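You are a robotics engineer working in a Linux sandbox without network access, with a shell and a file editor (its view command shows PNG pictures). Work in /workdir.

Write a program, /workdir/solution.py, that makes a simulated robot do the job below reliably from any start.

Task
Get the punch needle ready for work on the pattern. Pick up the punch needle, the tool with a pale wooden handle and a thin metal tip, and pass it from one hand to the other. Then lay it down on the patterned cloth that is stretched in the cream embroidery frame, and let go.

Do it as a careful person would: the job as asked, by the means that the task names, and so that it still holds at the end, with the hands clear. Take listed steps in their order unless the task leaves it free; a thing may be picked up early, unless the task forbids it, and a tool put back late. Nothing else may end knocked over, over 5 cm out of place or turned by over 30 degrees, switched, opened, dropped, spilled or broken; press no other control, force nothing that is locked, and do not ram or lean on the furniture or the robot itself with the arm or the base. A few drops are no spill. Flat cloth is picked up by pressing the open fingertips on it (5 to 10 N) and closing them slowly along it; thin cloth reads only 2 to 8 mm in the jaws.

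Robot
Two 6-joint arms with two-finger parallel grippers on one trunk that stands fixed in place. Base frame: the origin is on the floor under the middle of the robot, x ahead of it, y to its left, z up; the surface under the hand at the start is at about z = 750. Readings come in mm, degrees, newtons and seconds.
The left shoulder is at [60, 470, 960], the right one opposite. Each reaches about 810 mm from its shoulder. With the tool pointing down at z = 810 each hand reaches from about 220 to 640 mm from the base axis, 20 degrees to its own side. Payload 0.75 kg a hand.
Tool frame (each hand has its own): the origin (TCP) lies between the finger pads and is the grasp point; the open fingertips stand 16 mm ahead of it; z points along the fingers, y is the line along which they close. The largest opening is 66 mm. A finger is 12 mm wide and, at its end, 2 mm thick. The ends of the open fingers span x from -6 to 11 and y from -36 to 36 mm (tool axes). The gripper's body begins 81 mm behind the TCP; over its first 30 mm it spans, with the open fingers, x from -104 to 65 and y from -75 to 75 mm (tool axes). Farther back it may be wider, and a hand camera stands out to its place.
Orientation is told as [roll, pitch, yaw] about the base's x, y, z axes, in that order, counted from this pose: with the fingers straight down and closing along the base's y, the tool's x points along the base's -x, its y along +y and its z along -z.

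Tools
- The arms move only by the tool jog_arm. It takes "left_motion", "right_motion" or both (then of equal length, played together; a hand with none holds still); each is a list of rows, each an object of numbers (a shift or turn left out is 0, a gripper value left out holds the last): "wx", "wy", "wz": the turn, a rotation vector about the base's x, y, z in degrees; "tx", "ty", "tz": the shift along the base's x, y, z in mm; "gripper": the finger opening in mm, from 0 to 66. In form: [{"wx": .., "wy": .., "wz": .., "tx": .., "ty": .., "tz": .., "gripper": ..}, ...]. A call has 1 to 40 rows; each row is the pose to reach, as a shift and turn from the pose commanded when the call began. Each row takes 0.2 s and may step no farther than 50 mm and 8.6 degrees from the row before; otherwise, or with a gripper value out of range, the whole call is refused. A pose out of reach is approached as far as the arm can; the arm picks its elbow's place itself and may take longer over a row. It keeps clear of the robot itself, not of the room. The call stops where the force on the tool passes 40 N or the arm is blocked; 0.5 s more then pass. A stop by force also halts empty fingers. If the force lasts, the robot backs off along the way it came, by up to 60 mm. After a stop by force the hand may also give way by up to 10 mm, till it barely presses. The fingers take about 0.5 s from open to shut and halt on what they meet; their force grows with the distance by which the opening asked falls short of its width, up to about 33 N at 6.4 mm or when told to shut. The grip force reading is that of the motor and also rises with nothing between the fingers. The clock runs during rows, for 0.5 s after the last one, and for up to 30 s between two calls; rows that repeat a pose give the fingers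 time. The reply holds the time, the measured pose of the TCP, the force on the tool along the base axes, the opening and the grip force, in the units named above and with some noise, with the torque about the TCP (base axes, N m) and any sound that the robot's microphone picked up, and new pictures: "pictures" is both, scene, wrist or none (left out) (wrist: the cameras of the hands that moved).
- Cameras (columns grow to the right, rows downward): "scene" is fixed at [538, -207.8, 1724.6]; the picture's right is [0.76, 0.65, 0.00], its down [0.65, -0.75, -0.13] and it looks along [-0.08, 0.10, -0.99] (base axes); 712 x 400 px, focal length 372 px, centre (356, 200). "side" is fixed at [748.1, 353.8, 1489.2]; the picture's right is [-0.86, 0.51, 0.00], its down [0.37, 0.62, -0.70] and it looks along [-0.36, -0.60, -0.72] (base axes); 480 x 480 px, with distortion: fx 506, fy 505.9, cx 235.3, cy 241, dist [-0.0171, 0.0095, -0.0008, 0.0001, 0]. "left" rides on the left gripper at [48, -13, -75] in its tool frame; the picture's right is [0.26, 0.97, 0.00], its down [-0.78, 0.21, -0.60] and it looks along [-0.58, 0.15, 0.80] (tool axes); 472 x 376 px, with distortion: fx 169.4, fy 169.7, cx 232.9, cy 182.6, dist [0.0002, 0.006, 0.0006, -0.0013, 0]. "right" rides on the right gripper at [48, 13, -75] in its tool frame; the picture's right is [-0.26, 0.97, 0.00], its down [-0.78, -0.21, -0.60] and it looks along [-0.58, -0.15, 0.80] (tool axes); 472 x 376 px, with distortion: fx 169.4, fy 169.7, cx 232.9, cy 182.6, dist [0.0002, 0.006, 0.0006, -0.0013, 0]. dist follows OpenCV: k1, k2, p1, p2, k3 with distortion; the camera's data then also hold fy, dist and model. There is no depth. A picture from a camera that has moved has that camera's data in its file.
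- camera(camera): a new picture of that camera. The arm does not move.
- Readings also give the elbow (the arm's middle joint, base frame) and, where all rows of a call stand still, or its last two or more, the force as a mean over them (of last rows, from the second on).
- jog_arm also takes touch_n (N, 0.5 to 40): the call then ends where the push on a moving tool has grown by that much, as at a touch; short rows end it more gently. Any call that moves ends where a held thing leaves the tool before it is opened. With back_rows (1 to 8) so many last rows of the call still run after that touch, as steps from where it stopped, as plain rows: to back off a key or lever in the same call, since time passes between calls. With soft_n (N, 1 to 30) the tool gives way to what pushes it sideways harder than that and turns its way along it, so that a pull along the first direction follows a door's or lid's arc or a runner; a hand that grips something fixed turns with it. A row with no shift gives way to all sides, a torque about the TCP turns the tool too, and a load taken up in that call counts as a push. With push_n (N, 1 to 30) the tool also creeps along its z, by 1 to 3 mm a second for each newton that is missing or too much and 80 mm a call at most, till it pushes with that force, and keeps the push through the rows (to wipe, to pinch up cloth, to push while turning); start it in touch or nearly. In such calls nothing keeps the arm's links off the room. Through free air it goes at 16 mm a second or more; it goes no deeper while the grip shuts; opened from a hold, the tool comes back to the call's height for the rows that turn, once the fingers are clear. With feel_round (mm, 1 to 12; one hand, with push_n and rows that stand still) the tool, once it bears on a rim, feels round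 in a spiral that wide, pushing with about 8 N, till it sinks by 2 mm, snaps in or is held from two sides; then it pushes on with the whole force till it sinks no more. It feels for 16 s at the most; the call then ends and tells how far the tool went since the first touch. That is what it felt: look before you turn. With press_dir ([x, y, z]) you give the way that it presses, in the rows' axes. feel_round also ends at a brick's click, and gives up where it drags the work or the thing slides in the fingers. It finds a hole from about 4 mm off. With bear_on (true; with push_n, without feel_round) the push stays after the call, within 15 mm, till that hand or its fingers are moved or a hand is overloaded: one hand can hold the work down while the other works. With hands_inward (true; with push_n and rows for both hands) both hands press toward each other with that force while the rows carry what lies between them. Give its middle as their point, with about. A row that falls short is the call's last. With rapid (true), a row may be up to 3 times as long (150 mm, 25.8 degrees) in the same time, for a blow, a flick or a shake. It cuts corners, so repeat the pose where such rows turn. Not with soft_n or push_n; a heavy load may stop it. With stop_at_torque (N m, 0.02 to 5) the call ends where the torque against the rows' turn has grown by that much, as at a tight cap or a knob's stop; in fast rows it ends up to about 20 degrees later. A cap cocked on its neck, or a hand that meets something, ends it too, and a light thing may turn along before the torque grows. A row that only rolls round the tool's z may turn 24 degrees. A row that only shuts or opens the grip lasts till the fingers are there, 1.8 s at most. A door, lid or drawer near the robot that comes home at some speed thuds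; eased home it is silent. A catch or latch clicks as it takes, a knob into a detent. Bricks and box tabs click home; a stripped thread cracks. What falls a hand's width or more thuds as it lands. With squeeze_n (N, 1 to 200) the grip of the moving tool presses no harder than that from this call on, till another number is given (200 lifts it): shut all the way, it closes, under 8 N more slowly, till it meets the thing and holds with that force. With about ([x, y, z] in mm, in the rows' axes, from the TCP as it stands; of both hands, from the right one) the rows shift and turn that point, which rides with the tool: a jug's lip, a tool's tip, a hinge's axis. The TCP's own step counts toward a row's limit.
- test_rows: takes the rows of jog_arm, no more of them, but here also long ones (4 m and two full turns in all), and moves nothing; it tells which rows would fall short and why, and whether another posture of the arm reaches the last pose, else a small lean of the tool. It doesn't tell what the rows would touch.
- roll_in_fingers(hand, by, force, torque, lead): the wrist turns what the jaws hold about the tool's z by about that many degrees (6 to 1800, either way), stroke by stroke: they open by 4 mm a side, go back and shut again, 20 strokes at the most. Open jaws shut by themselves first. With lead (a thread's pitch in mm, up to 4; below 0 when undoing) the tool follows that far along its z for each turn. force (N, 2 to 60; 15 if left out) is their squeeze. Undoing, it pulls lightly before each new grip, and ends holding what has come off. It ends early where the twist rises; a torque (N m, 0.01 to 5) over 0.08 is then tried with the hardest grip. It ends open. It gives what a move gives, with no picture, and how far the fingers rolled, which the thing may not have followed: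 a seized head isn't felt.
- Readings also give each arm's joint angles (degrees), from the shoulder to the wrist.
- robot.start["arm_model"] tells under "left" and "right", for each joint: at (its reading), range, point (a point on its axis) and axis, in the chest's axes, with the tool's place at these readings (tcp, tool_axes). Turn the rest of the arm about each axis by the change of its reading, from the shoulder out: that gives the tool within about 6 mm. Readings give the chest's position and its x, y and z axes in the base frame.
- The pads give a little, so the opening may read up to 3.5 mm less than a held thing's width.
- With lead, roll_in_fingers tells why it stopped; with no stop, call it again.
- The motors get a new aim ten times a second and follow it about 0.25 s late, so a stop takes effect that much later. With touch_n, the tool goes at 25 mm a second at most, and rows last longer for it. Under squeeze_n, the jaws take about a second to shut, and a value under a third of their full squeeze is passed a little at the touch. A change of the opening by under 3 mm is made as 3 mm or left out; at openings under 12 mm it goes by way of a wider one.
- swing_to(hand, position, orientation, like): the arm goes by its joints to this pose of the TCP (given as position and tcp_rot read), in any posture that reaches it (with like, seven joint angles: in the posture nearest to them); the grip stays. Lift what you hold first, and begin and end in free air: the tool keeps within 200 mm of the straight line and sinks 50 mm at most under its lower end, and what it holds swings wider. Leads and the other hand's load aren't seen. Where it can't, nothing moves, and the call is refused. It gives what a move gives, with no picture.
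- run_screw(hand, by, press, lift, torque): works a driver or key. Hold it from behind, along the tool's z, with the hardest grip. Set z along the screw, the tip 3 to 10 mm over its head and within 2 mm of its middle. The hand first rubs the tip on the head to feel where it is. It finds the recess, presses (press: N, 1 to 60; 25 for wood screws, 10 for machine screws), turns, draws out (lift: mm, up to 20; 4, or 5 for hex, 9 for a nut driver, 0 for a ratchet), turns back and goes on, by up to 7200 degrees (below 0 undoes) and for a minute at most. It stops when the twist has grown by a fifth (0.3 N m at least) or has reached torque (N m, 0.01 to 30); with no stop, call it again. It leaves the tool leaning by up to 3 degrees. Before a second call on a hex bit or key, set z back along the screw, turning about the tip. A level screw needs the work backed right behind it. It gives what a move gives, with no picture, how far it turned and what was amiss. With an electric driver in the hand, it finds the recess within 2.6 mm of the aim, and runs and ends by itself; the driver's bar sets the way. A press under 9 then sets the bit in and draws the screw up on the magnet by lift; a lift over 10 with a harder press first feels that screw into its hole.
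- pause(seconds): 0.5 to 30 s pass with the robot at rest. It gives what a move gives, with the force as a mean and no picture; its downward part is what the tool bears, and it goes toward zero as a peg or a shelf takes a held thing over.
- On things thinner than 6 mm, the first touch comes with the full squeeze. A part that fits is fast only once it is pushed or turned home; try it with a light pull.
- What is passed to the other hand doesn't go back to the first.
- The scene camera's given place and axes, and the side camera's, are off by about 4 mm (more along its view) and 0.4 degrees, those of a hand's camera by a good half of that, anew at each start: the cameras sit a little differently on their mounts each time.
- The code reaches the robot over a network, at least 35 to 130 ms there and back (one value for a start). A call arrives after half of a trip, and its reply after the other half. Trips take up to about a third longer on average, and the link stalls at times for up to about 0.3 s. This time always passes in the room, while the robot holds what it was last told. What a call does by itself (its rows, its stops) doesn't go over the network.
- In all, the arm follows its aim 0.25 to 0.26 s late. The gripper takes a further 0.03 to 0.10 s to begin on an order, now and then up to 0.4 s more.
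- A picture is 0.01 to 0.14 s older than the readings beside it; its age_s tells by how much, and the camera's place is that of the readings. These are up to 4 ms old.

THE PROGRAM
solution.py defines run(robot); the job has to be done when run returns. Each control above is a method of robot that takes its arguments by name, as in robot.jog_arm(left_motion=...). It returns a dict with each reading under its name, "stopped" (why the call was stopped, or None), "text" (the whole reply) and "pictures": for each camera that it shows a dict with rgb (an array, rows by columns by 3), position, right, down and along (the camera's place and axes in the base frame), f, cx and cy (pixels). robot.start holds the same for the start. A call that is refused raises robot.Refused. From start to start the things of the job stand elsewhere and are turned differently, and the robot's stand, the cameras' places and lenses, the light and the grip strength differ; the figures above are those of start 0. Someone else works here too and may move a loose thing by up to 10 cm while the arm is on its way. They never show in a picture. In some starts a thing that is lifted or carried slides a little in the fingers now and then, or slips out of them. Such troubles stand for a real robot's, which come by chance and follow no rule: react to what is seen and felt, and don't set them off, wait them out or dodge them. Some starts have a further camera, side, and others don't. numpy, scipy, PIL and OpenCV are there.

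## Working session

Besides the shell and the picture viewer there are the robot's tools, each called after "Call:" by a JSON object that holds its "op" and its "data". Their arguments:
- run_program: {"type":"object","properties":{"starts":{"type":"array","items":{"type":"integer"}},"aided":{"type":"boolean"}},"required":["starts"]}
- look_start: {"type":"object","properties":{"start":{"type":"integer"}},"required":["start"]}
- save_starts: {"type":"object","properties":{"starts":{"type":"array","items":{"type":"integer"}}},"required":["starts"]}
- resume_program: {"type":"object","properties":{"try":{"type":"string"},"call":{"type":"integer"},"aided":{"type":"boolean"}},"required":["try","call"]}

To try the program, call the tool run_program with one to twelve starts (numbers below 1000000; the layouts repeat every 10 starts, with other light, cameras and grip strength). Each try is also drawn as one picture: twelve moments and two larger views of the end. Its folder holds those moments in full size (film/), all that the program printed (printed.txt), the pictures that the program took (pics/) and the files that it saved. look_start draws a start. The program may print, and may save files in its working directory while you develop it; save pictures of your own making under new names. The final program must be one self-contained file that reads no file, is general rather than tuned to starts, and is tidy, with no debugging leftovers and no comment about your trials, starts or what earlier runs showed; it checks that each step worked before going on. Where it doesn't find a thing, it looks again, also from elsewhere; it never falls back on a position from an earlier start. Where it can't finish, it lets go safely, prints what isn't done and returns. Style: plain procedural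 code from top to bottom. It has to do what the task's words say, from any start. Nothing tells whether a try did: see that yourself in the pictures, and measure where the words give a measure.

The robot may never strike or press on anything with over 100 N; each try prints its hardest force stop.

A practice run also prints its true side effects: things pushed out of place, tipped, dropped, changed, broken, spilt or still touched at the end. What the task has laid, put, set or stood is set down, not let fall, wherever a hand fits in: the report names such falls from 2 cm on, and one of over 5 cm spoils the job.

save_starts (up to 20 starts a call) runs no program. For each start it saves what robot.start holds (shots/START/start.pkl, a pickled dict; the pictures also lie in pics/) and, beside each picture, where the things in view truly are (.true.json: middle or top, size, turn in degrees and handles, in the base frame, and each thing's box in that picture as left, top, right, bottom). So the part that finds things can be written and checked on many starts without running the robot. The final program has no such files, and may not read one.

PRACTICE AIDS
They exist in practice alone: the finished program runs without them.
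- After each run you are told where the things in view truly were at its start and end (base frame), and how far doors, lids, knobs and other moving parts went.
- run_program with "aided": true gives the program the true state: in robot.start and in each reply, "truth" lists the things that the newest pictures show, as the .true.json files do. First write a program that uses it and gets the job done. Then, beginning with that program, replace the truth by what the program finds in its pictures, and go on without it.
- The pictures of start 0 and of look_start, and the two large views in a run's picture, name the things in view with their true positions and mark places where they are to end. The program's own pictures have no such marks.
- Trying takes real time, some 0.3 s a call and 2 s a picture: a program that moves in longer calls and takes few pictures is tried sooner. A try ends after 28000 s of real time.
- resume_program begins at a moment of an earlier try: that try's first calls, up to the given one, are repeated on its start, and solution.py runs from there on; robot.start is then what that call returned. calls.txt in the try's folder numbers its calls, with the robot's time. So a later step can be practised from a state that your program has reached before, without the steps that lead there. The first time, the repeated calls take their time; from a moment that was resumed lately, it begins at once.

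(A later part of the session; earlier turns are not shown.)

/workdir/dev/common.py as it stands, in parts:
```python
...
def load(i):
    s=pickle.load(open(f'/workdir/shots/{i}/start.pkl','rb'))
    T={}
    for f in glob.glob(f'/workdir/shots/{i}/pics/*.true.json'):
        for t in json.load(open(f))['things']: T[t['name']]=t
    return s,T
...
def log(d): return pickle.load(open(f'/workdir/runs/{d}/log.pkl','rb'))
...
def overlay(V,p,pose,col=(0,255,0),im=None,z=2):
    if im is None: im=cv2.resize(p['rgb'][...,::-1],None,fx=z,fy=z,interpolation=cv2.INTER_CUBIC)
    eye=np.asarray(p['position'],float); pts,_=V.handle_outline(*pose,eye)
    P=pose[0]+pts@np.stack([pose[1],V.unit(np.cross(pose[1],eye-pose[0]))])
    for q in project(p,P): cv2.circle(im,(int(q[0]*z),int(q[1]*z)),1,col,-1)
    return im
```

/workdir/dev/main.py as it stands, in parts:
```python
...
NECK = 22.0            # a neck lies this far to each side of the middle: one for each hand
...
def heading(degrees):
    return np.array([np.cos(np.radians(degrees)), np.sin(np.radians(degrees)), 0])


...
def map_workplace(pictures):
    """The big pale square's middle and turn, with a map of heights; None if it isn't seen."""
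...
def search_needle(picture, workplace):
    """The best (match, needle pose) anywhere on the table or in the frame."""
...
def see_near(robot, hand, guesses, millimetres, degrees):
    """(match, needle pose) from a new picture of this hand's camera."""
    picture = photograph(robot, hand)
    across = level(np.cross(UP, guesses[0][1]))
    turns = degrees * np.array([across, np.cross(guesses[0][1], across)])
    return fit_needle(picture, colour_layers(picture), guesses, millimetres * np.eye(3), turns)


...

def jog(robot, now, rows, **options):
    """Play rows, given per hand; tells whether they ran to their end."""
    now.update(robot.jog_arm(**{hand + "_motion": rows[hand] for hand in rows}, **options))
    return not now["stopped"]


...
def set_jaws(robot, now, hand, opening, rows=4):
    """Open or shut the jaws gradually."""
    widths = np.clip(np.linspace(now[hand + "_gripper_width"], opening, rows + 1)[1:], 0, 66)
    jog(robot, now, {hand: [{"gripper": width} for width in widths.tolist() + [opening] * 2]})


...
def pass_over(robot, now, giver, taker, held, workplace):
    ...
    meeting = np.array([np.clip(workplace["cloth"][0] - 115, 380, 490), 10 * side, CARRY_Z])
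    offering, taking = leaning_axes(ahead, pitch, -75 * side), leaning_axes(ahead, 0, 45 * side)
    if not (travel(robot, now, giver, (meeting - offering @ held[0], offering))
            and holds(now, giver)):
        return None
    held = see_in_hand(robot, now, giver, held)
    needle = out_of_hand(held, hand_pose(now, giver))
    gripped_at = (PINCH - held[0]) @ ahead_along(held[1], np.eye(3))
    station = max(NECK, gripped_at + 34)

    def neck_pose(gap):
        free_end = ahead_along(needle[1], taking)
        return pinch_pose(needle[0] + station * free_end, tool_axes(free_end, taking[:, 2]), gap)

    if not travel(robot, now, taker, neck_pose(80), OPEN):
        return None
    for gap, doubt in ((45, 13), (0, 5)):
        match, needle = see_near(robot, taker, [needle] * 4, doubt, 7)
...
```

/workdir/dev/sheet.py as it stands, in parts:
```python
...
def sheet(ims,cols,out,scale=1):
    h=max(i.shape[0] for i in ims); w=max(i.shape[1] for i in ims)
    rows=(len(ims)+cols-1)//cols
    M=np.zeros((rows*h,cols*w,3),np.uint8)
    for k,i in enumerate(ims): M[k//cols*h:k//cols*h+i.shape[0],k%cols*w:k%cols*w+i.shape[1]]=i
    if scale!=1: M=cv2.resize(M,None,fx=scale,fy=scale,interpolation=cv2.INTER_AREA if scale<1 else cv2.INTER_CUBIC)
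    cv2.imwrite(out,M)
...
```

```bash
cd /workdir/dev; cat recorder.py; cat common.py; cat show.py; cat summ.py; ls ../runs | tail -20
```

```text
# ---- development recorder ----
import pickle as _pickle, sys as _sys
_run = run
_LOG = []
def _where():
    f = _sys._getframe(2); names = []
    while f and f.f_code.co_name != 'run':
        if f.f_code.co_name not in ('jog', 'photograph', 'g', '<listcomp>'): names.append(f.f_code.co_name)
        f = f.f_back
    return '/'.join(names[::-1])
class _Rec:
    def __init__(s, r):
        s._r = r; s.start = r.start; s.Refused = r.Refused; _LOG.append(('start', {}, r.start))
    def __getattr__(s, n):
        f = getattr(s._r, n)
        def g(**k):
            o = f(**k); o['tag'] = _where(); _LOG.append((n, k, o)); return o
        return g
def _trace(name):
    f = globals()[name]
    def g(*a, **k):
        o = f(*a, **k); _LOG.append(('note', name, {'out': o, 'args': [x for x in a if not isinstance(x, (dict, _Rec))]})); return o
    globals()[name] = g
for _n in ('see_near', 'see_in_hand', 'search_needle', 'lower', 'plan_grip'):
    _trace(_n)
def run(robot):
    r = _Rec(robot)
    try:
        _run(r)
    finally:
        _pickle.dump(_LOG, open('log.pkl', 'wb'))
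import pickle,json,numpy as np,cv2,glob,os
def load(i):
    s=pickle.load(open(f'/workdir/shots/{i}/start.pkl','rb'))
    T={}
    for f in glob.glob(f'/workdir/shots/{i}/pics/*.true.json'):
        for t in json.load(open(f))['things']: T[t['name']]=t
    return s,T
def project(p,P):
    d=np.asarray(P,float)-np.asarray(p['position'])
    z=d@np.asarray(p['along']); x=d@np.asarray(p['right'])/z; y=d@np.asarray(p['down'])/z
    if p.get('dist') is not None:
        k1,k2,p1,p2,k3=p['dist'][:5]; r=x*x+y*y; g=1+k1*r+k2*r*r+k3*r**3
        x,y=x*g+2*p1*x*y+p2*(r+2*x*x), y*g+p1*(r+2*y*y)+2*p2*x*y
    return np.stack([p['cx']+p['f']*x,p['cy']+p.get('fy',p['f'])*y],-1)
def warp(p,P):
    uv=project(p,P).astype(np.float32)
    return cv2.remap(p['rgb'],uv[...,0]-0.5,uv[...,1]-0.5,cv2.INTER_CUBIC)
from scipy.spatial.transform import Rotation as Rot
np.set_printoptions(precision=1,suppress=True,linewidth=200)
DOWN=np.diag([-1.,1,-1])
def log(d): return pickle.load(open(f'/workdir/runs/{d}/log.pkl','rb'))
def pose(r,h): return np.array(r[h+'_position'],float), Rot.from_euler('xyz', r[h+'_tcp_rot'], degrees=True).as_matrix() @ DOWN
def thing(r,name='punch needle'):
    for t in r.get('truth') or []:
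        if t['name']==name: return t
def true_needle(r):
    n=thing(r)
    if n is None: return None,None
    a=np.radians(n['yaw']); return np.array(n['centre']),np.array([np.cos(a),np.sin(a),0])
def overlay(V,p,pose,col=(0,255,0),im=None,z=2):
    if im is None: im=cv2.resize(p['rgb'][...,::-1],None,fx=z,fy=z,interpolation=cv2.INTER_CUBIC)
    eye=np.asarray(p['position'],float); pts,_=V.handle_outline(*pose,eye)
    P=pose[0]+pts@np.stack([pose[1],V.unit(np.cross(pose[1],eye-pose[0]))])
    for q in project(p,P): cv2.circle(im,(int(q[0]*z),int(q[1]*z)),1,col,-1)
    return im
from common import *
import sys
L=log(sys.argv[1]); a=int(sys.argv[2]) if len(sys.argv)>2 else 0; b=int(sys.argv[3]) if len(sys.argv)>3 else 9999
call=-1
for n,k,r in L:
    if n!='note': call+=1
    if not a<=call<=b: continue
    if n=='note':
        o=r['out']
        if k in('see_near','search_needle'): print('      ',k,'%.2f'%o[0],*( (o[1][0],'yaw %.0f pitch %.0f'%(np.degrees(np.arctan2(o[1][1][1],o[1][1][0])),np.degrees(np.arcsin(o[1][1][2])))) if o[1] else ()))
        elif k=='see_in_hand': print('      ',k,*((o[0],np.degrees(np.arcsin(o[1]))) if o else (None,)))
        elif k=='plan_grip': print('      ',k,'z',o if o is None else (o[:,2]*100).round())
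        else: print('      ',k,o)
        continue
    s=f"{call} {r.get('tag')} "
    if n=='camera': s+=k['camera']
    for h in('left','right'):
        if h+'_motion' in k: s+=f"t{r['time']} {h[0].upper()} {np.array(r[h+'_position']).round().astype(int)} F{np.array(r[h+'_force'])} w{r[h+'_gripper_width']} "
    t=thing(r)
    if t: s+=f" true {(true_needle(r)[0]-15*true_needle(r)[1]).round().astype(int)} {t['yaw']:.0f}"
    if r.get('stopped'): s+=' STOP '+r['stopped'][:150]
    print(s)
from common import *
import sys
for d in sorted(glob.glob(f'/workdir/runs/{sys.argv[1]}_*'),key=lambda d:int(d.split('start')[1])):
    d=os.path.basename(d); L=log(d); s=''; last=None; F=0
    for n,k,r in L:
        if n=='note':
            o=r['out']
            if k=='search_needle': s+=' S%.2f'%o[0]
            if k=='see_near': s+=' %s%.2f'%(r['args'][0][0],o[0])
            if k=='see_in_hand' and o:
                ah=-o[1]*np.sign(o[1][0]); st=(np.array([2,0,4])-o[0])@ah; dz=o[0][2]+ah[2]*(2-o[0][0])/ah[0]
                s+=' H(%.0f,z%.0f,p%.0f,w%.0f)'%(st,dz,np.degrees(np.arcsin(ah[2])),last[r['args'][0]+'_gripper_width'])
            if k=='lower':
                h,goal=r['args'][:2]; t=thing(last); s+=' low(%s%.0f,F%.0f%s)'%('' if o else 'FAIL ',last[h+'_position'][2]-goal[0][2],last[h+'_force'][2],',%d'%t['centre'][2] if t else '')
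        elif 'left_force' in r:
            last=r; F=max(F,*[np.linalg.norm(r[h+'_force']) for h in('left','right')])
            if r['stopped']: s+=' STOP[%s t%s: %s]'%(r['tag'],r['time'],r['stopped'][15:70])
    print(d[4:],'t%.0f F%.0f'%(last['time'],F),s,'|',' '.join(l[:28] for l in open(f'/workdir/runs/{d}/printed.txt').read().splitlines()))
003_start6
003_start7
003_start8
003_start9
005_start20
005_start21
005_start28
005_start34
006_start100
006_start101
006_start102
006_start103
006_start104
006_start105
006_start106
006_start107
006_start108
006_start109
006_start110
006_start111
```

```bash
cd /workdir/dev; python3 summ.py 006; python3 show.py 006_start102 0 45; python3 - <<'E'
from common import *
L=log('006_start102')
for n,k,r in L:
    if n!='note' and r.get('stopped'): print(k); print(r['text'])
E
ls ../runs/006_start102 ../runs/006_start102/film ../runs/006_start102/pics
```

```text
start100 t85 F24  S0.86 l0.66 l0.52 l0.47 low(-5,F6) H(-17,z1,p24,w16) H(-12,z-3,p27,w16) r0.41 r0.54 H(23,z5,p0,w12) low(-4,F8) S0.81 | Done: the needle was passed 
start101 t82 F21  S0.92 l0.71 l0.65 l0.64 low(-5,F4) H(-23,z5,p21,w11) H(-11,z-4,p33,w11) r0.50 r0.44 H(22,z6,p5,w16) low(-5,F7) S0.77 | Done: the needle was passed 
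start102 t107 F23  S0.88 l0.75 l0.71 l0.65 low(-4,F7) STOP[pick_up/set_jaws t25.4: 3 (left hand): the held thing left the tool; the comman] S0.91 l0.77 l0.71 l0.67 low(-4,F5) H(-14,z4,p-1,w11) H(-14,z4,p-1,w11) r0.48 r0.44 H(20,z4,p9,w16) low(-3,F6) S0.80 | The needle was not picked up Done: the needle was passed 
start103 t84 F25  S0.85 l0.81 l0.77 l0.74 low(-6,F6) H(-15,z1,p-3,w9) H(-16,z2,p-2,w9) r0.49 r0.49 H(26,z7,p-7,w17) low(-2,F7) S0.69 | Done: the needle was passed 
start104 t89 F21  S0.88 l0.83 l0.81 l0.80 low(-4,F7) H(-21,z4,p-0,w15) H(-22,z4,p-1,w15) r0.51 r0.51 H(22,z6,p1,w11) low(-5,F6) S0.80 | Done: the needle was passed 
start105 t83 F24  S0.89 l0.85 l0.84 l0.83 low(-6,F5) H(-22,z3,p-1,w16) H(-22,z8,p-11,w16) r0.51 r0.52 H(21,z4,p-1,w9) low(-6,F8) S0.48 S0.84 | Done: the needle was passed 
start106 t82 F18  S0.86 l0.83 l0.80 l0.76 low(-7,F9) H(-24,z1,p-1,w15) H(-22,z-0,p8,w15) r0.37 r0.45 H(21,z6,p1,w9) low(-4,F5) S0.80 | Done: the needle was passed 
start107 t77 F22  S0.88 l0.84 l0.81 l0.76 low(-6,F4) H(-21,z2,p-2,w16) H(-21,z3,p0,w15) r0.54 r0.56 H(21,z7,p-2,w12) low(-4,F7) S0.77 | Done: the needle was passed 
start108 t96 F25  S0.81 l0.66 l0.57 l0.52 low(-2,F8) H(-22,z2,p16,w16) H(-15,z-4,p28,w16) r0.52 r0.53 H(22,z5,p4,w11) low(-3,F8) S0.84 | Done: the needle was passed 
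start109 t87 F32  S0.87 l0.53 l0.46 l0.40 low(-3,F8) H(-22,z5,p18,w16) H(-18,z4,p18,w16) r0.44 r0.55 H(22,z8,p-8,w10) low(-8,F2) S0.72 | Done: the needle was passed 
start110 t85 F24  S0.91 l0.61 l0.49 l0.42 low(-2,F8) H(-21,z4,p23,w16) H(-20,z8,p20,w17) r0.50 r0.51 H(23,z6,p-1,w11) low(-6,F6) S0.86 | Done: the needle was passed 
start111 t85 F24  S0.86 l0.66 l0.61 l0.54 low(-5,F6) H(-21,z1,p17,w11) H(-19,z0,p24,w11) r0.55 r0.47 H(23,z6,p-1,w17) low(-4,F9) S0.82 | Done: the needle was passed 
0 None 
1 find_workplace scene
2 find_workplace side
3 move t2.6 R [ 397 -310 1025] F[14.6  7.5  1.3] w65.9 
4 find_needle scene
       search_needle 0.88 [537.8 151.6 766.3] yaw 35 pitch 0
       plan_grip z [ 10. -14. -98.]
5 pick_up/travel/settle/move t7.8 L [505 158 876] F[-15.9   9.4   1.4] w52.0 
6 pick_up/see_near left
       see_near 0.75 [537.6 156.4 772. ] yaw 27 pitch -3
7 pick_up/settle/move t10.4 L [514 156 832] F[-11.5   6.5   3.6] w52.0 
8 pick_up/see_near left
       see_near 0.71 [536.  153.7 767.8] yaw 27 pitch -1
9 pick_up/settle/move t12.7 L [517 151 797] F[-8.6  6.6  4.2] w52.0 
10 pick_up/see_near left
       see_near 0.65 [535.5 150.9 765.2] yaw 26 pitch 3
11 pick_up/lower/move t14.9 L [517 144 786] F[-15.2  11.3   5. ] w38.1 
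12 pick_up/lower/move t16.2 L [517 142 782] F[-11.3   8.5   4. ] w38.1 
13 pick_up/lower/move t17.6 L [518 142 780] F[-6.1  4.3  4.8] w38.1 
14 pick_up/lower/move t18.9 L [518 142 779] F[ 1.6 -0.7  4.8] w38.1 
15 pick_up/lower/move t20.3 L [517 143 776] F[ 2.1 -0.8  4.6] w38.1 
16 pick_up/lower/move t21.7 L [515 144 770] F[-10.6   6.1   4.1] w38.1 
17 pick_up/lower/move t23.0 L [516 144 767] F[-18.5  12.5   7.1] w38.2 
       lower True
18 pick_up/set_jaws t25.4 L [517 144 765] F[-0.7  1.1 -0.9] w12.5  STOP stopped in row 3 (left hand): the held thing left the tool; the commanded pose is now the measured one
19 back_off/set_jaws t27.2 L [518 140 768] F[ 5.2 -4.9  0.8] w44.8 
20 back_off/withdraw/settle/move t30.0 L [503 157 857] F[ 9.7 -6.5 -7.4] w45.1 
21 find_needle scene
       search_needle 0.91 [528.9 148.2 766.4] yaw 34 pitch 0
       plan_grip z [ 10. -14. -98.]
22 pick_up/travel/settle/move t32.8 L [505 154 876] F[ 15.6 -10.   -3.8] w52.2 
23 pick_up/see_near left
       see_near 0.77 [529.  154.4 772.2] yaw 27 pitch -4
24 pick_up/settle/move t35.4 L [508 151 857] F[ 2.9 -2.7  6.7] w52.2 
25 pick_up/settle/move t37.2 L [504 155 830] F[-10.5   6.5   2.4] w52.2 
26 pick_up/see_near left
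       see_near 0.71 [526.8 150.6 766.9] yaw 25 pitch -0
27 pick_up/settle/move t39.3 L [506 150 794] F[-16.5  13.3   2.7] w52.2 
28 pick_up/see_near left
       see_near 0.67 [527.1 147.9 765.2] yaw 25 pitch 2
29 pick_up/lower/move t41.5 L [507 141 784] F[-14.9  11.3   4. ] w38.2 
30 pick_up/lower/move t42.8 L [508 141 780] F[-14.1  11.    4.4] w38.2 
31 pick_up/lower/move t44.2 L [510 140 777] F[-12.2  10.    5.1] w38.2 
32 pick_up/lower/move t45.5 L [510 139 775] F[-5.8  5.2  5.1] w38.2 
33 pick_up/lower/move t46.9 L [508 138 772] F[-3.3  2.   4.9] w38.2 
34 pick_up/lower/move t48.2 L [507 140 767] F[-10.3   6.8   4.6] w38.1 
       lower True
35 pick_up/set_jaws t50.2 L [506 141 766] F[-1.1  0.6  4. ] w11.4 
36 pick_up/settle/move t53.0 L [502 143 848] F[ 1.2 -0.4 -8.8] w11.4 
37 pick_up/settle/move t54.7 L [507 140 876] F[ 0.4 -0.2 -9.6] w11.4 
38 pick_up/see_in_hand left
       see_in_hand [-11.6  -2.4   3.4] [-88.1  -1.2  -1.5]
39 pass_over/travel/settle/move t59.3 L [436  14 898] F[-8.3  6.8  5.7] w11.4 
40 pass_over/travel/settle/move t61.1 L [429  15 875] F[-11.7   8.4   5.8] w11.4 
41 pass_over/see_in_hand left
       see_in_hand [-11.6  -0.    3.4] [-88.5  -0.   -1.5]
42 pass_over/travel/settle/move t65.3 R [463 -53 932] F[-14.2 -11.5   1.2] w52.0 
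43 pass_over/see_near right
       see_near 0.48 [452.8  17.5 871.8] yaw 10 pitch -3
44 pass_over/settle/move t68.4 R [479 -12 906] F[-17.5 -13.1   1.3] w52.0 
45 pass_over/see_near right
       see_near 0.44 [457.1  15.9 873.5] yaw 13 pitch -6
{'left_motion': [{'gripper': 28.650000000000002}, {'gripper': 19.1}, {'gripper': 9.55}, {'gripper': 0.0}, {'gripper': 0}, {'gripper': 0}]}
time: 25.4
left_position: [516.6, 143.5, 764.6]
left_tcp_rot: [-9.5, -1.5, 25.8]
left_force: [-0.7, 1.1, -0.9]
left_mean force: [-11.47, 7.84, 4.42]
left_ft_torque: [-0.14, -0.07, 0.02]
left_gripper_width: 12.5
left_grasp_force: 0.2
left_joint angles: [34.4, 49.9, 0.0, 69.2, 4.3, 52.0, 57.6]
left_elbow: [281.0, 319.1, 1107.8]
right_position: [395.5, -311.5, 1027.4]
right_tcp_rot: [-0.2, 0.7, 0.0]
right_force: [1.5, 0.3, 1.3]
right_mean force: [6.03, 3.28, -0.64]
right_ft_torque: [-0.23, 0.22, 0.03]
right_gripper_width: 65.9
right_grasp_force: 0.0
right_joint angles: [25.2, 3.0, 0.0, 92.7, 0.1, 85.1, 25.2]
right_elbow: [128.1, -437.9, 1256.9]
left joints allow a turn about the tool's z of: [230.0, -110.0]
chest position: [-0.0, 0.1, 959.8]
chest axes: [[1.0, 0.0, 0.0], [0.0, 1.0, 0.0], [0.0, 0.0, 1.0]]
stopped in row 3 (left hand): the held thing left the tool; the commanded pose is now the measured one
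../runs/006_start102:
calls.txt
film
film.png
log.pkl
pics
printed.txt
solution.py

../runs/006_start102/film:
00_0s.png
01_3s.png
02_15s.png
03_25s.png
04_35s.png
05_47s.png
06_65s.png
07_78s.png
08_84s.png
09_95s.png
10_107s.png
11_107s.png

../runs/006_start102/pics:
000_left.json
000_left.png
000_right.json
000_right.png
000_scene.json
000_scene.png
000_side.json
000_side.png
001_scene.json
001_scene.png
002_side.json
002_side.png
004_scene.json
004_scene.png
007_left.json
007_left.png
009_left.json
009_left.png
011_left.json
011_left.png
025_scene.json
025_scene.png
027_left.json
027_left.png
031_left.json
031_left.png
033_left.json
033_left.png
046_left.json
046_left.png
050_left.json
050_left.png
053_right.json
053_right.png
055_right.json
055_right.png
062_scene.json
062_scene.png
063_side.json
063_side.png
067_right.json
067_right.png
084_scene.json
084_scene.png
```

View /workdir/runs/006_start102/film.png

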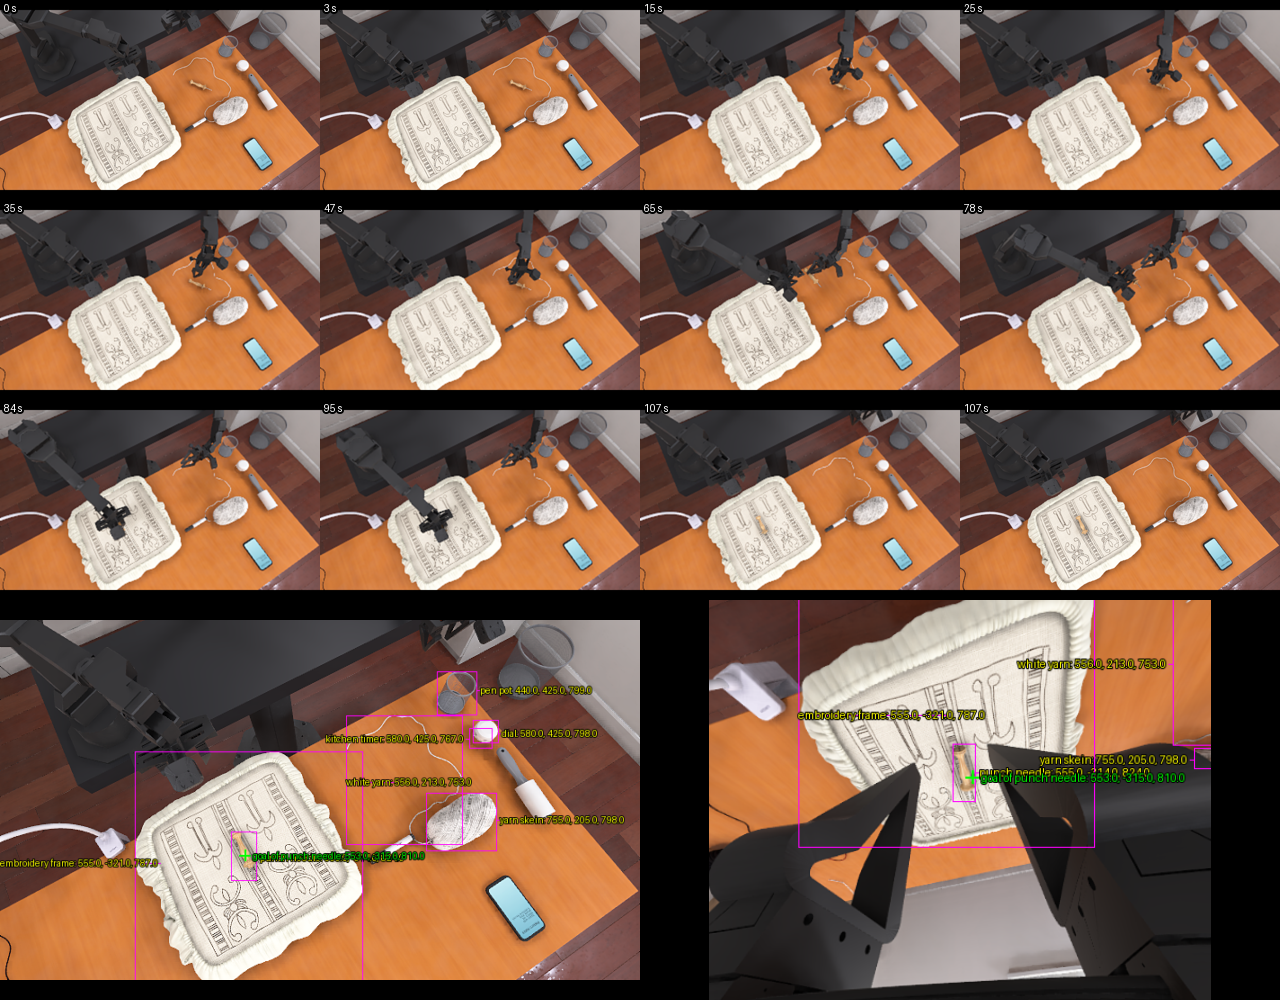

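```bash
cd /workdir/dev; cat sheet.py; python3 - <<'E'
from common import *
from sheet import sheet
ims=[cv2.imread(f'/workdir/runs/006_start102/pics/{n}.png') for n in ('011_left','033_left','046_left','050_left','053_right','055_right')]
sheet(ims,3,'/tmp/a.png',1.2)
E
```

```text
import sys,cv2,numpy as np,glob
def sheet(ims,cols,out,scale=1):
    h=max(i.shape[0] for i in ims); w=max(i.shape[1] for i in ims)
    rows=(len(ims)+cols-1)//cols
    M=np.zeros((rows*h,cols*w,3),np.uint8)
    for k,i in enumerate(ims): M[k//cols*h:k//cols*h+i.shape[0],k%cols*w:k%cols*w+i.shape[1]]=i
    if scale!=1: M=cv2.resize(M,None,fx=scale,fy=scale,interpolation=cv2.INTER_AREA if scale<1 else cv2.INTER_CUBIC)
    cv2.imwrite(out,M)
if __name__=='__main__':
    d=sys.argv[1]; ims=[]
    for n in sys.argv[3:]:
        i=cv2.imread(f'{d}/pics/{n}.png'); cv2.putText(i,n,(5,15),0,0.5,(0,255,0),1); ims.append(i)
    sheet(ims,int(sys.argv[2]),'/tmp/s.png')
```

View /tmp/a.png

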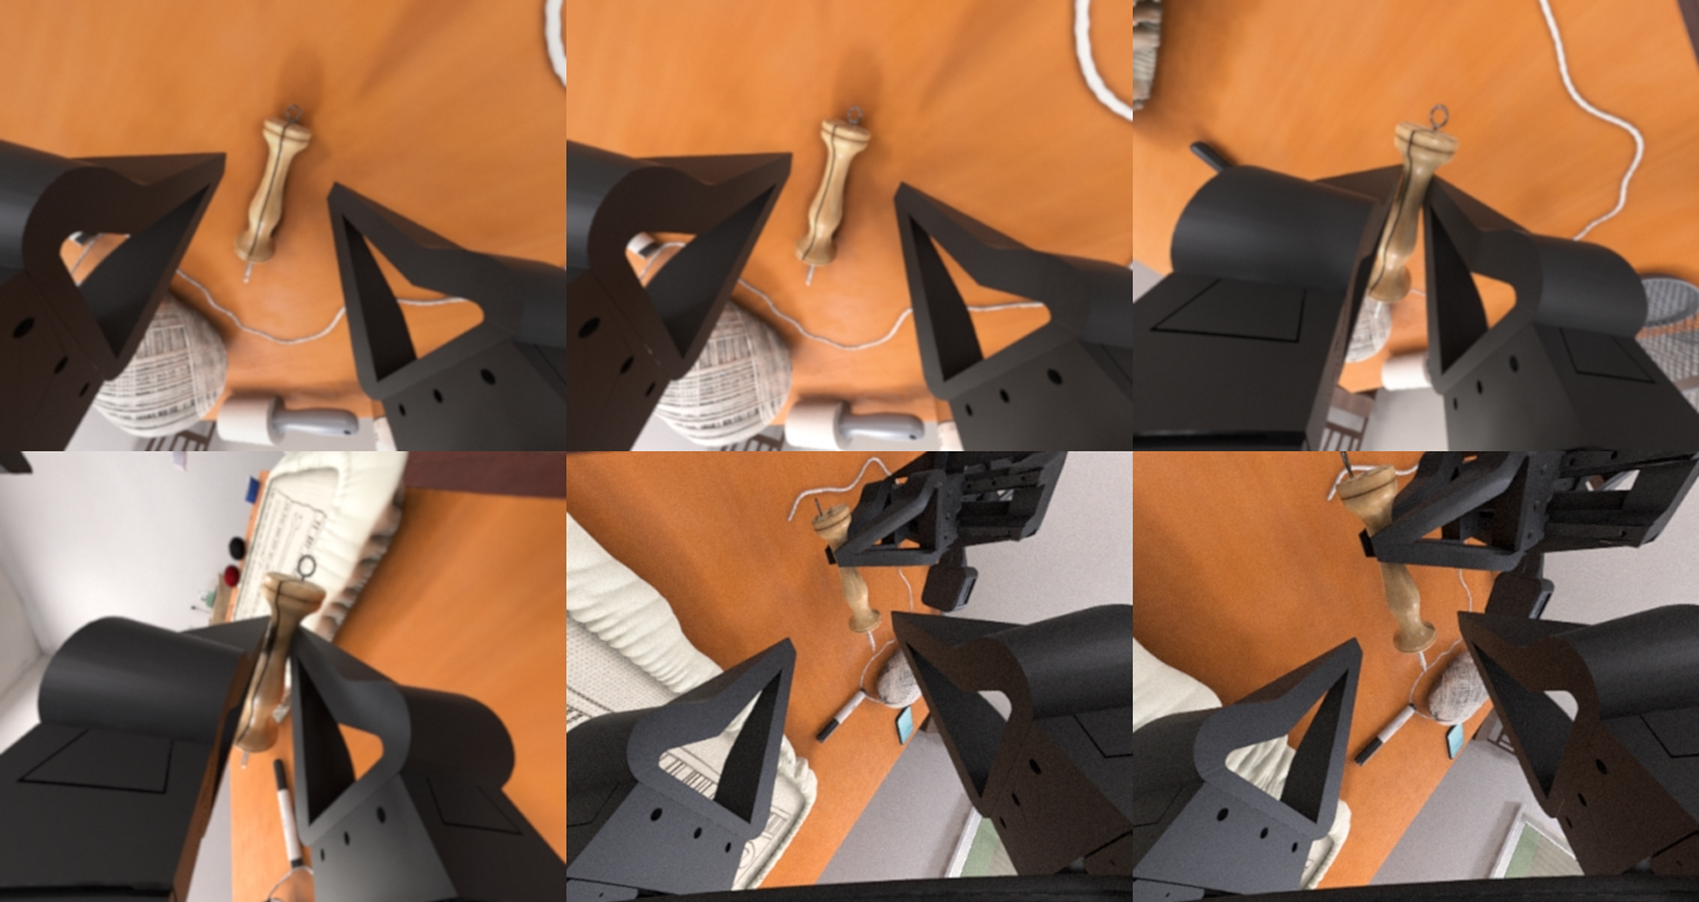

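```bash
cd /workdir/dev; nproc; cat > t_search.py <<'E'
from common import *
import main as V, sys, time
from multiprocessing import Pool
cv2.setNumThreads(1)
def one(i):
    s,T=load(i); n=T['punch needle']; a=np.radians(n['yaw']); u=np.array([np.cos(a),np.sin(a),0]); m=np.array(n['centre'])-15*u
    pics=s['pictures']; W=V.map_workplace([pics[c] for c in ('scene','side') if c in pics])
    out=f'{i:3d} frame {(W["cloth"]-T["embroidery frame"]["centre"])[:2].round()}' if W else f'{i} NO FRAME'
    if not W: return out
    for c in ('scene','side','left'):
        if c not in pics: out+=f' | {c} -'; continue
        fits=[]; f=V.fit_needle
        def g(*a):
            o=f(*a); fits.append(o); return o
        V.fit_needle=g; t=time.time(); V.search_needle(pics[c],W); V.fit_needle=f
        tr=[x for x in fits if np.linalg.norm(x[1][0]-m)<35]; fa=[x for x in fits if np.linalg.norm(x[1][0]-m)>=35]
        b=max(tr,key=lambda x:x[0]) if tr else None
        out+=f' | {c} T{b[0]:.2f}{"" if b[1][1]@u>0 else "flip"}' if b else f' | {c} T----'
        out+=f' F{max([x[0] for x in fa]+[0]):.2f}'
    return out
if __name__=='__main__':
    with Pool(4) as p:
        for o in p.map(one,[int(x) for x in sys.argv[1:]] or range(40)): print(o)
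E
OMP_NUM_THREADS=1 OPENBLAS_NUM_THREADS=1 python3 t_search.py
```

```text
2
  0 frame [-0.  3.] | scene T0.90 F0.42 | side T0.86 F0.19 | left T0.68 F0.53
  1 frame [1. 1.] | scene T0.87 F0.09 | side T0.68 F0.25 | left T0.64 F0.55
  2 frame [-3. -4.] | scene T0.89 F0.14 | side T0.58 F0.28 | left T0.71 F0.37
  3 frame [ 3. 10.] | scene T0.87 F0.32 | side T0.88 F0.38 | left T0.77 F0.58
  4 frame [4. 4.] | scene T0.86 F0.29 | side T0.62 F0.58 | left T0.69 F0.44
  5 frame [-1.  2.] | scene T0.87 F0.65 | side T0.88 F0.43 | left T0.80 F0.37
  6 frame [2. 7.] | scene T0.90 F0.34 | side T0.83 F0.38 | left T0.79 F0.47
  7 frame [ 5. -1.] | scene T0.89 F0.28 | side T0.78 F0.24 | left T0.72 F0.57
  8 frame [5. 0.] | scene T0.88 F0.25 | side T0.82 F0.21 | left T0.82 F0.41
  9 frame [3. 7.] | scene T0.87 F0.29 | side T0.78 F0.28 | left T---- F0.83
 10 frame [-4.  3.] | scene T0.85 F0.40 | side T0.83 F0.18 | left T0.79 F0.28
 11 frame [3. 3.] | scene T0.90 F0.33 | side T0.71 F0.27 | left T0.68 F0.48
 12 frame [-3. -8.] | scene T0.88 F0.52 | side T---- F0.49 | left T0.70 F0.32
 13 frame [-2.  3.] | scene T0.90 F0.40 | side T0.82 F0.21 | left T0.82 F0.49
 14 frame [ 1. -2.] | scene T---- F0.20 | side T0.66 F0.57 | left T0.89 F0.59
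 15 frame [ 3. -2.] | scene T0.91 F0.42 | side T0.82 F0.57 | left T0.78 F0.52
 16 frame [ 2. -2.] | scene T0.89 F0.47 | side T---- F0.18 | left T0.75 F0.45
 17 frame [-2.  0.] | scene T0.87 F0.15 | side T0.88 F0.39 | left T0.76 F0.62
 18 frame [-4.  4.] | scene T0.85 F0.03 | side T0.80 F0.11 | left T0.75 F0.17
 19 frame [1. 6.] | scene T0.86 F0.46 | side T0.88 F0.22 | left T0.80 F0.50
 20 frame [ 4. -2.] | scene T0.86 F0.43 | side T0.83 F0.29 | left T0.81 F0.28
 21 frame [-2.  5.] | scene T0.92 F0.42 | side T0.79 F0.32 | left T0.76 F0.33
 22 frame [-4.  0.] | scene T0.82 F0.20 | side T0.71 F0.22 | left T0.74 F0.21
 23 frame [-7.  8.] | scene T0.89 F0.23 | side T0.88 F0.24 | left T0.81 F0.54
 24 frame [-4.  9.] | scene T0.82 F0.18 | side T0.88 F0.28 | left T0.73 F0.34
 25 frame [-2.  6.] | scene T0.90 F0.64 | side T0.87 F0.45 | left T0.82 F0.61
 26 frame [-3.  6.] | scene T0.91 F0.48 | side T0.79 F0.25 | left T0.75 F0.50
 27 frame [3. 5.] | scene T0.90 F0.39 | side T0.87 F0.33 | left T0.75 F0.37
 28 frame [-1. -1.] | scene T0.88 F0.45 | side T0.69 F0.32 | left T0.72 F0.37
 29 frame [ 1. -2.] | scene T0.85 F0.38 | side T0.81 F0.22 | left T0.79 F0.41
 30 frame [0. 8.] | scene T0.90 F0.12 | side T0.86 F0.18 | left T0.75 F0.60
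 31 frame [ 1. -2.] | scene T0.90 F0.35 | side T0.62 F0.15 | left T0.82 F0.65
 32 frame [-1. -5.] | scene T0.80 F0.04 | side T0.83 F0.36 | left T0.71 F0.50
 33 frame [-5. -7.] | scene T0.89 F0.30 | side T0.64 F0.27 | left T0.74 F0.52
 34 frame [4. 0.] | scene T0.74 F0.27 | side T0.66 F0.17 | left T0.81 F0.56
 35 frame [8. 1.] | scene T0.89 F0.56 | side T0.90 F0.29 | left T0.74 F0.38
 36 frame [0. 1.] | scene T0.91 F0.49 | side T0.90 F0.46 | left T0.80 F0.46
 37 frame [ 1. -1.] | scene T0.93 F0.36 | side T0.80 F0.45 | left T0.72 F0.64
 38 frame [-6.  0.] | scene T0.88 F0.38 | side T0.83 F0.31 | left T0.73 F0.30
 39 frame [4. 4.] | scene T0.89 F0.46 | side T0.90 F0.19 | left T---- F0.79
```

```bash
cd /workdir/dev; cat > t_moved.py <<'E'
from common import *
import main as V, sys
from multiprocessing import Pool
cv2.setNumThreads(1)
class R:
    def __init__(s,p): s.p=p
    def camera(s,camera): return {'pictures':{camera:s.p}}
def one(d):
    L=log(d); rng=np.random.default_rng(1)
    W=V.map_workplace([L[0][2]['pictures'][c] for c in ('scene','side') if c in L[0][2]['pictures']])
    for j,(n,k,r) in enumerate(L):
        if n=='note' and k=='see_near':
            p=L[j-1][2]['pictures']['left']; m0,(m,u)=r['out']; break
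    wrong=[];ok=0
    for t in range(24):
        a=rng.uniform(0,360); dist=rng.uniform(20,100); 
        g=(m+dist*V.heading(a),Rot.from_euler('z',rng.uniform(-30,30),degrees=True).apply(u))
        s,(mm,uu)=V.see_near(R(p),'left',[g,g,(g[0],-g[1])],10,6)
        if np.linalg.norm(mm-m)<12 and uu@u>0.97: ok+=1
        else: wrong.append(s)
    s,nd=V.search_needle(p,W)
    return f'{d} true {m0:.2f} ok {ok} wrong {np.round(sorted(wrong)[::-1][:5],2).tolist()} search {s:.2f} {nd[0]-m} {nd[1]@u:.2f}'
if __name__=='__main__':
    with Pool(4) as p:
        for o in p.map(one,[f'006_start{i}' for i in range(100,112)]): print(o)
E
OMP_NUM_THREADS=1 OPENBLAS_NUM_THREADS=1 python3 t_moved.py
```

```text
006_start100 true 0.66 ok 10 wrong [0.34, 0.2, 0.14, 0.12, 0.05] search 0.64 [ 3.7 -2.5 -5.9] 1.00
006_start101 true 0.71 ok 8 wrong [0.26, 0.23, 0.18, 0.09, -0.0] search 0.65 [-0.4  0.4  0.7] 1.00
006_start102 true 0.75 ok 10 wrong [0.21, 0.15, 0.15, 0.09, 0.07] search 0.76 [ 0.7  0.2 -2.6] 1.00
006_start103 true 0.81 ok 9 wrong [0.15, 0.14, 0.11, 0.02, 0.01] search 0.81 [ 0.  -0.1 -1.8] 1.00
006_start104 true 0.83 ok 10 wrong [0.13, 0.05, 0.02, 0.01, -0.01] search 0.84 [ 0.4 -0.8 -2.9] 1.00
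006_start105 true 0.85 ok 12 wrong [0.08, 0.04, 0.03, 0.02, 0.01] search 0.84 [ 1.   0.  -4.4] 1.00
006_start106 true 0.83 ok 9 wrong [0.23, 0.12, 0.1, 0.05, 0.01] search 0.81 [ 1.2 -0.  -4.4] 0.99
006_start107 true 0.84 ok 11 wrong [0.22, 0.09, 0.09, 0.06, 0.05] search 0.83 [ 1.2 -0.2 -4.2] 1.00
006_start108 true 0.66 ok 9 wrong [0.1, 0.09, 0.06, 0.05, 0.03] search 0.58 [ 1.9 -3.2 -5.7] 0.99
006_start109 true 0.53 ok 8 wrong [0.18, 0.06, 0.05, 0.04, -0.03] search 0.12 [ 229.  -170.6   48.1] -1.00
006_start110 true 0.61 ok 9 wrong [0.44, 0.15, 0.1, 0.07, 0.05] search 0.38 [455.9 160.6  -7.5] -0.76
006_start111 true 0.66 ok 11 wrong [0.11, -0.01, -0.04, -0.05, -0.06] search 0.61 [-0.5  0.8  0.6] 1.00
```

```bash
cd /workdir/dev; cat > t3.py <<'E'
from common import *
import main as V
from sheet import sheet
ims=[]
for i in (9,39,5):
    s,T=load(i); n=T['punch needle']; pics=s['pictures']; W=V.map_workplace([pics[c] for c in ('scene','side') if c in pics])
    c='left' if i!=5 else 'scene'
    fits=[]; f=V.fit_needle
    def g(*a):
        o=f(*a); fits.append(o); return o
    V.fit_needle=g; m,nd=V.search_needle(pics[c],W); V.fit_needle=f
    print(i,m,nd,n['centre'],n['yaw'],[(round(a,2),b[0].round()) for a,b in fits], list(T))
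    im=None
    for a,b in fits:
        if a>0.45: im=overlay(V,pics[c],b,im=im,z=1)
    ims.append(im[:376,:472] if c=='left' else im[:376,240:])
for d in ('006_start109','006_start110','006_start100'):
    L=log(d)
    for j,(n,k,r) in enumerate(L):
        if n=='note' and k=='see_near':
            p=L[j-1][2]['pictures']['left']; ims.append(overlay(V,p,r['out'][1],z=1)); print(r['out'],r['args'][1][0]); break
sheet(ims,3,'/tmp/a.png',1.2)
print(sum('side' in load(i)[0]['pictures'] for i in range(40)), [('side' in log(f'006_start{i}')[0][2]['pictures']) for i in range(100,112)])
E
python3 t3.py
```

```text
9 0.8289032772732653 (array([528.7, 101.1, 763. ]), array([-0.5,  0.9,  0. ])) [557.0, 114.0, 764.0] 118.0 [(np.float64(0.83), array([529., 101., 763.])), (np.float64(0.52), array([397., 481., 763.])), (np.float64(0.35), array([604., 202., 764.])), (np.float64(0.51), array([302., 510., 765.])), (np.float64(0.19), array([ 745., -279.,  830.])), (np.float64(0.19), array([ 799., -344.,  827.])), (np.float64(0.2), array([745., -76., 829.])), (np.float64(0.09), array([701., -49., 828.]))] ['punch needle', 'stretched cloth', 'embroidery frame', 'white yarn', 'pen pot']
39 0.7933666785869257 (array([528.8, 102.6, 763.8]), array([-0.5,  0.9,  0. ])) [557.0, 114.0, 764.0] 118.0 [(np.float64(0.79), array([529., 103., 764.])), (np.float64(0.54), array([317., 511., 763.])), (np.float64(0.55), array([395., 482., 760.])), (np.float64(0.48), array([913., 250., 764.])), (np.float64(0.24), array([ 748., -253.,  828.])), (np.float64(0.17), array([739., -63., 828.])), (np.float64(0.17), array([773., -75., 822.])), (np.float64(0.13), array([ 795., -323.,  828.]))] ['punch needle', 'stretched cloth', 'embroidery frame', 'white yarn']
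5 0.866548609964714 (array([490.5, 121.8, 766.1]), array([-1. , -0.2,  0. ])) [475.0, 116.0, 764.0] -165.0 [(np.float64(0.87), array([491., 122., 766.])), (np.float64(0.65), array([405., 144., 766.])), (np.float64(0.54), array([501., 285., 764.])), (np.float64(0.52), array([676., 154., 763.])), (np.float64(0.22), array([623., -97., 825.])), (np.float64(0.25), array([407., -89., 825.])), (np.float64(0.2), array([485., -94., 824.])), (np.float64(0.24), array([ 709., -100.,  824.]))] ['punch needle', 'stretched cloth', 'white yarn', 'embroidery frame', 'pen pot']
(np.float64(0.5289318727020976), (array([558.5, 108.1, 774.8]), array([-0.6,  0.8,  0. ]))) (array([564.6, 103.2, 767.6]), array([-0.5,  0.9,  0. ]))
(np.float64(0.6143112558706454), (array([507.8,  42.1, 765.8]), array([-0.9,  0.4,  0.1]))) (array([506.6,  40. , 765.6]), array([-0.9,  0.5,  0. ]))
(np.float64(0.6593940514798775), (array([502.7,  43. , 771.4]), array([-0.9,  0.5,  0.1]))) (array([518.1,  45. , 766.4]), array([-0.9,  0.5,  0. ]))
40 [True, True, True, True, True, True, True, True, True, True, True, True]
```

View /tmp/a.png

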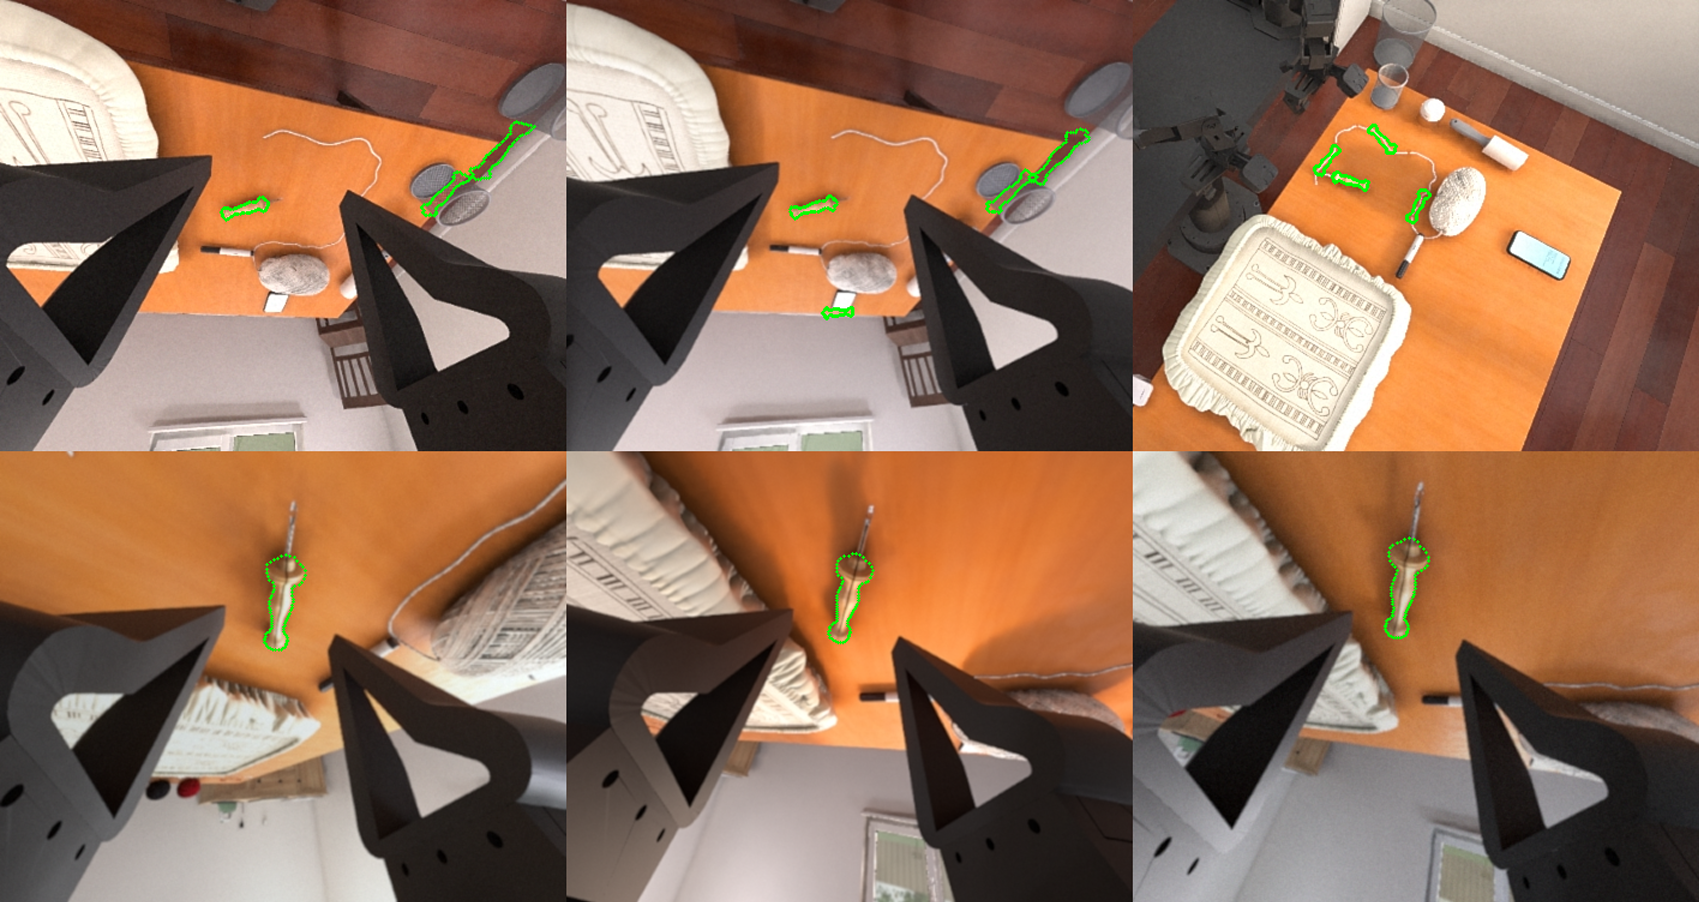

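```bash
cd /workdir/dev; cp main.py main_v1.py; python3 - <<'E'
s=open('main.py').read()
def rep(a,b):
    global s
    assert s.count(a)==1,(s.count(a),a)
    s=s.replace(a,b)
rep('''def jog(robot, now, rows, **options):
    """Play rows, given per hand; tells whether they ran to their end."""
    now.update(robot.jog_arm(**{hand + "_motion": rows[hand] for hand in rows}, **options))
    return not now["stopped"]
''','''def jog(robot, now, rows):
    """Play rows, given per hand; tells whether they ran to their end."""
    try:
        now.update(robot.jog_arm(**{hand + "_motion": rows[hand] for hand in rows}))
    except robot.Refused as refusal:
        now["stopped"] = f"refused: {refusal}"
    if now["stopped"]:
        print("A move was", now["stopped"])
    return not now["stopped"]
''')
rep('''    """Open or shut the jaws gradually."""
    widths = np.clip(np.linspace(now[hand + "_gripper_width"], opening, rows + 1)[1:], 0, 66)
    jog(robot, now, {hand: [{"gripper": width} for width in widths.tolist() + [opening] * 2]})
''','''    """Open or shut the jaws gradually, and go on with it if a stop halts them."""
    for _ in range(3):
        widths = np.interp(range(1, rows + 3), [0, rows], [now[hand + "_gripper_width"], opening])
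        if jog(robot, now, {hand: [{"gripper": width} for width in widths.clip(0, 66).tolist()]}):
            return
''')
rep('''    station = max(NECK, gripped_at + 34)
''','''    station = -np.copysign(max(NECK, 34 - abs(gripped_at)), gripped_at)
''')
open('main.py','w').write(s)
E
cat main.py recorder.py > ../solution.py
cat > t_frame.py <<'E'
from common import *
import main as V
for i in range(40):
    s,T=load(i); W=V.map_workplace([s['pictures']['scene']])
    print(i,None if W is None else ((W['cloth']-T['stretched cloth']['centre'])[:2].round(), round(np.degrees(np.arctan2(W['side'][1],W['side'][0])))),end='; ')
E
python3 t_frame.py
```

```text
Traceback (most recent call last):
  File "/workdir/dev/t_frame.py", line 5, in <module>
    print(i,None if W is None else ((W['cloth']-T['stretched cloth']['centre'])[:2].round(), round(np.degrees(np.arctan2(W['side'][1],W['side'][0])))),end='; ')
                                                ~~~~~~~~~~~~~~~~~~~~^^^^^^^^^^
KeyError: 'centre'
```

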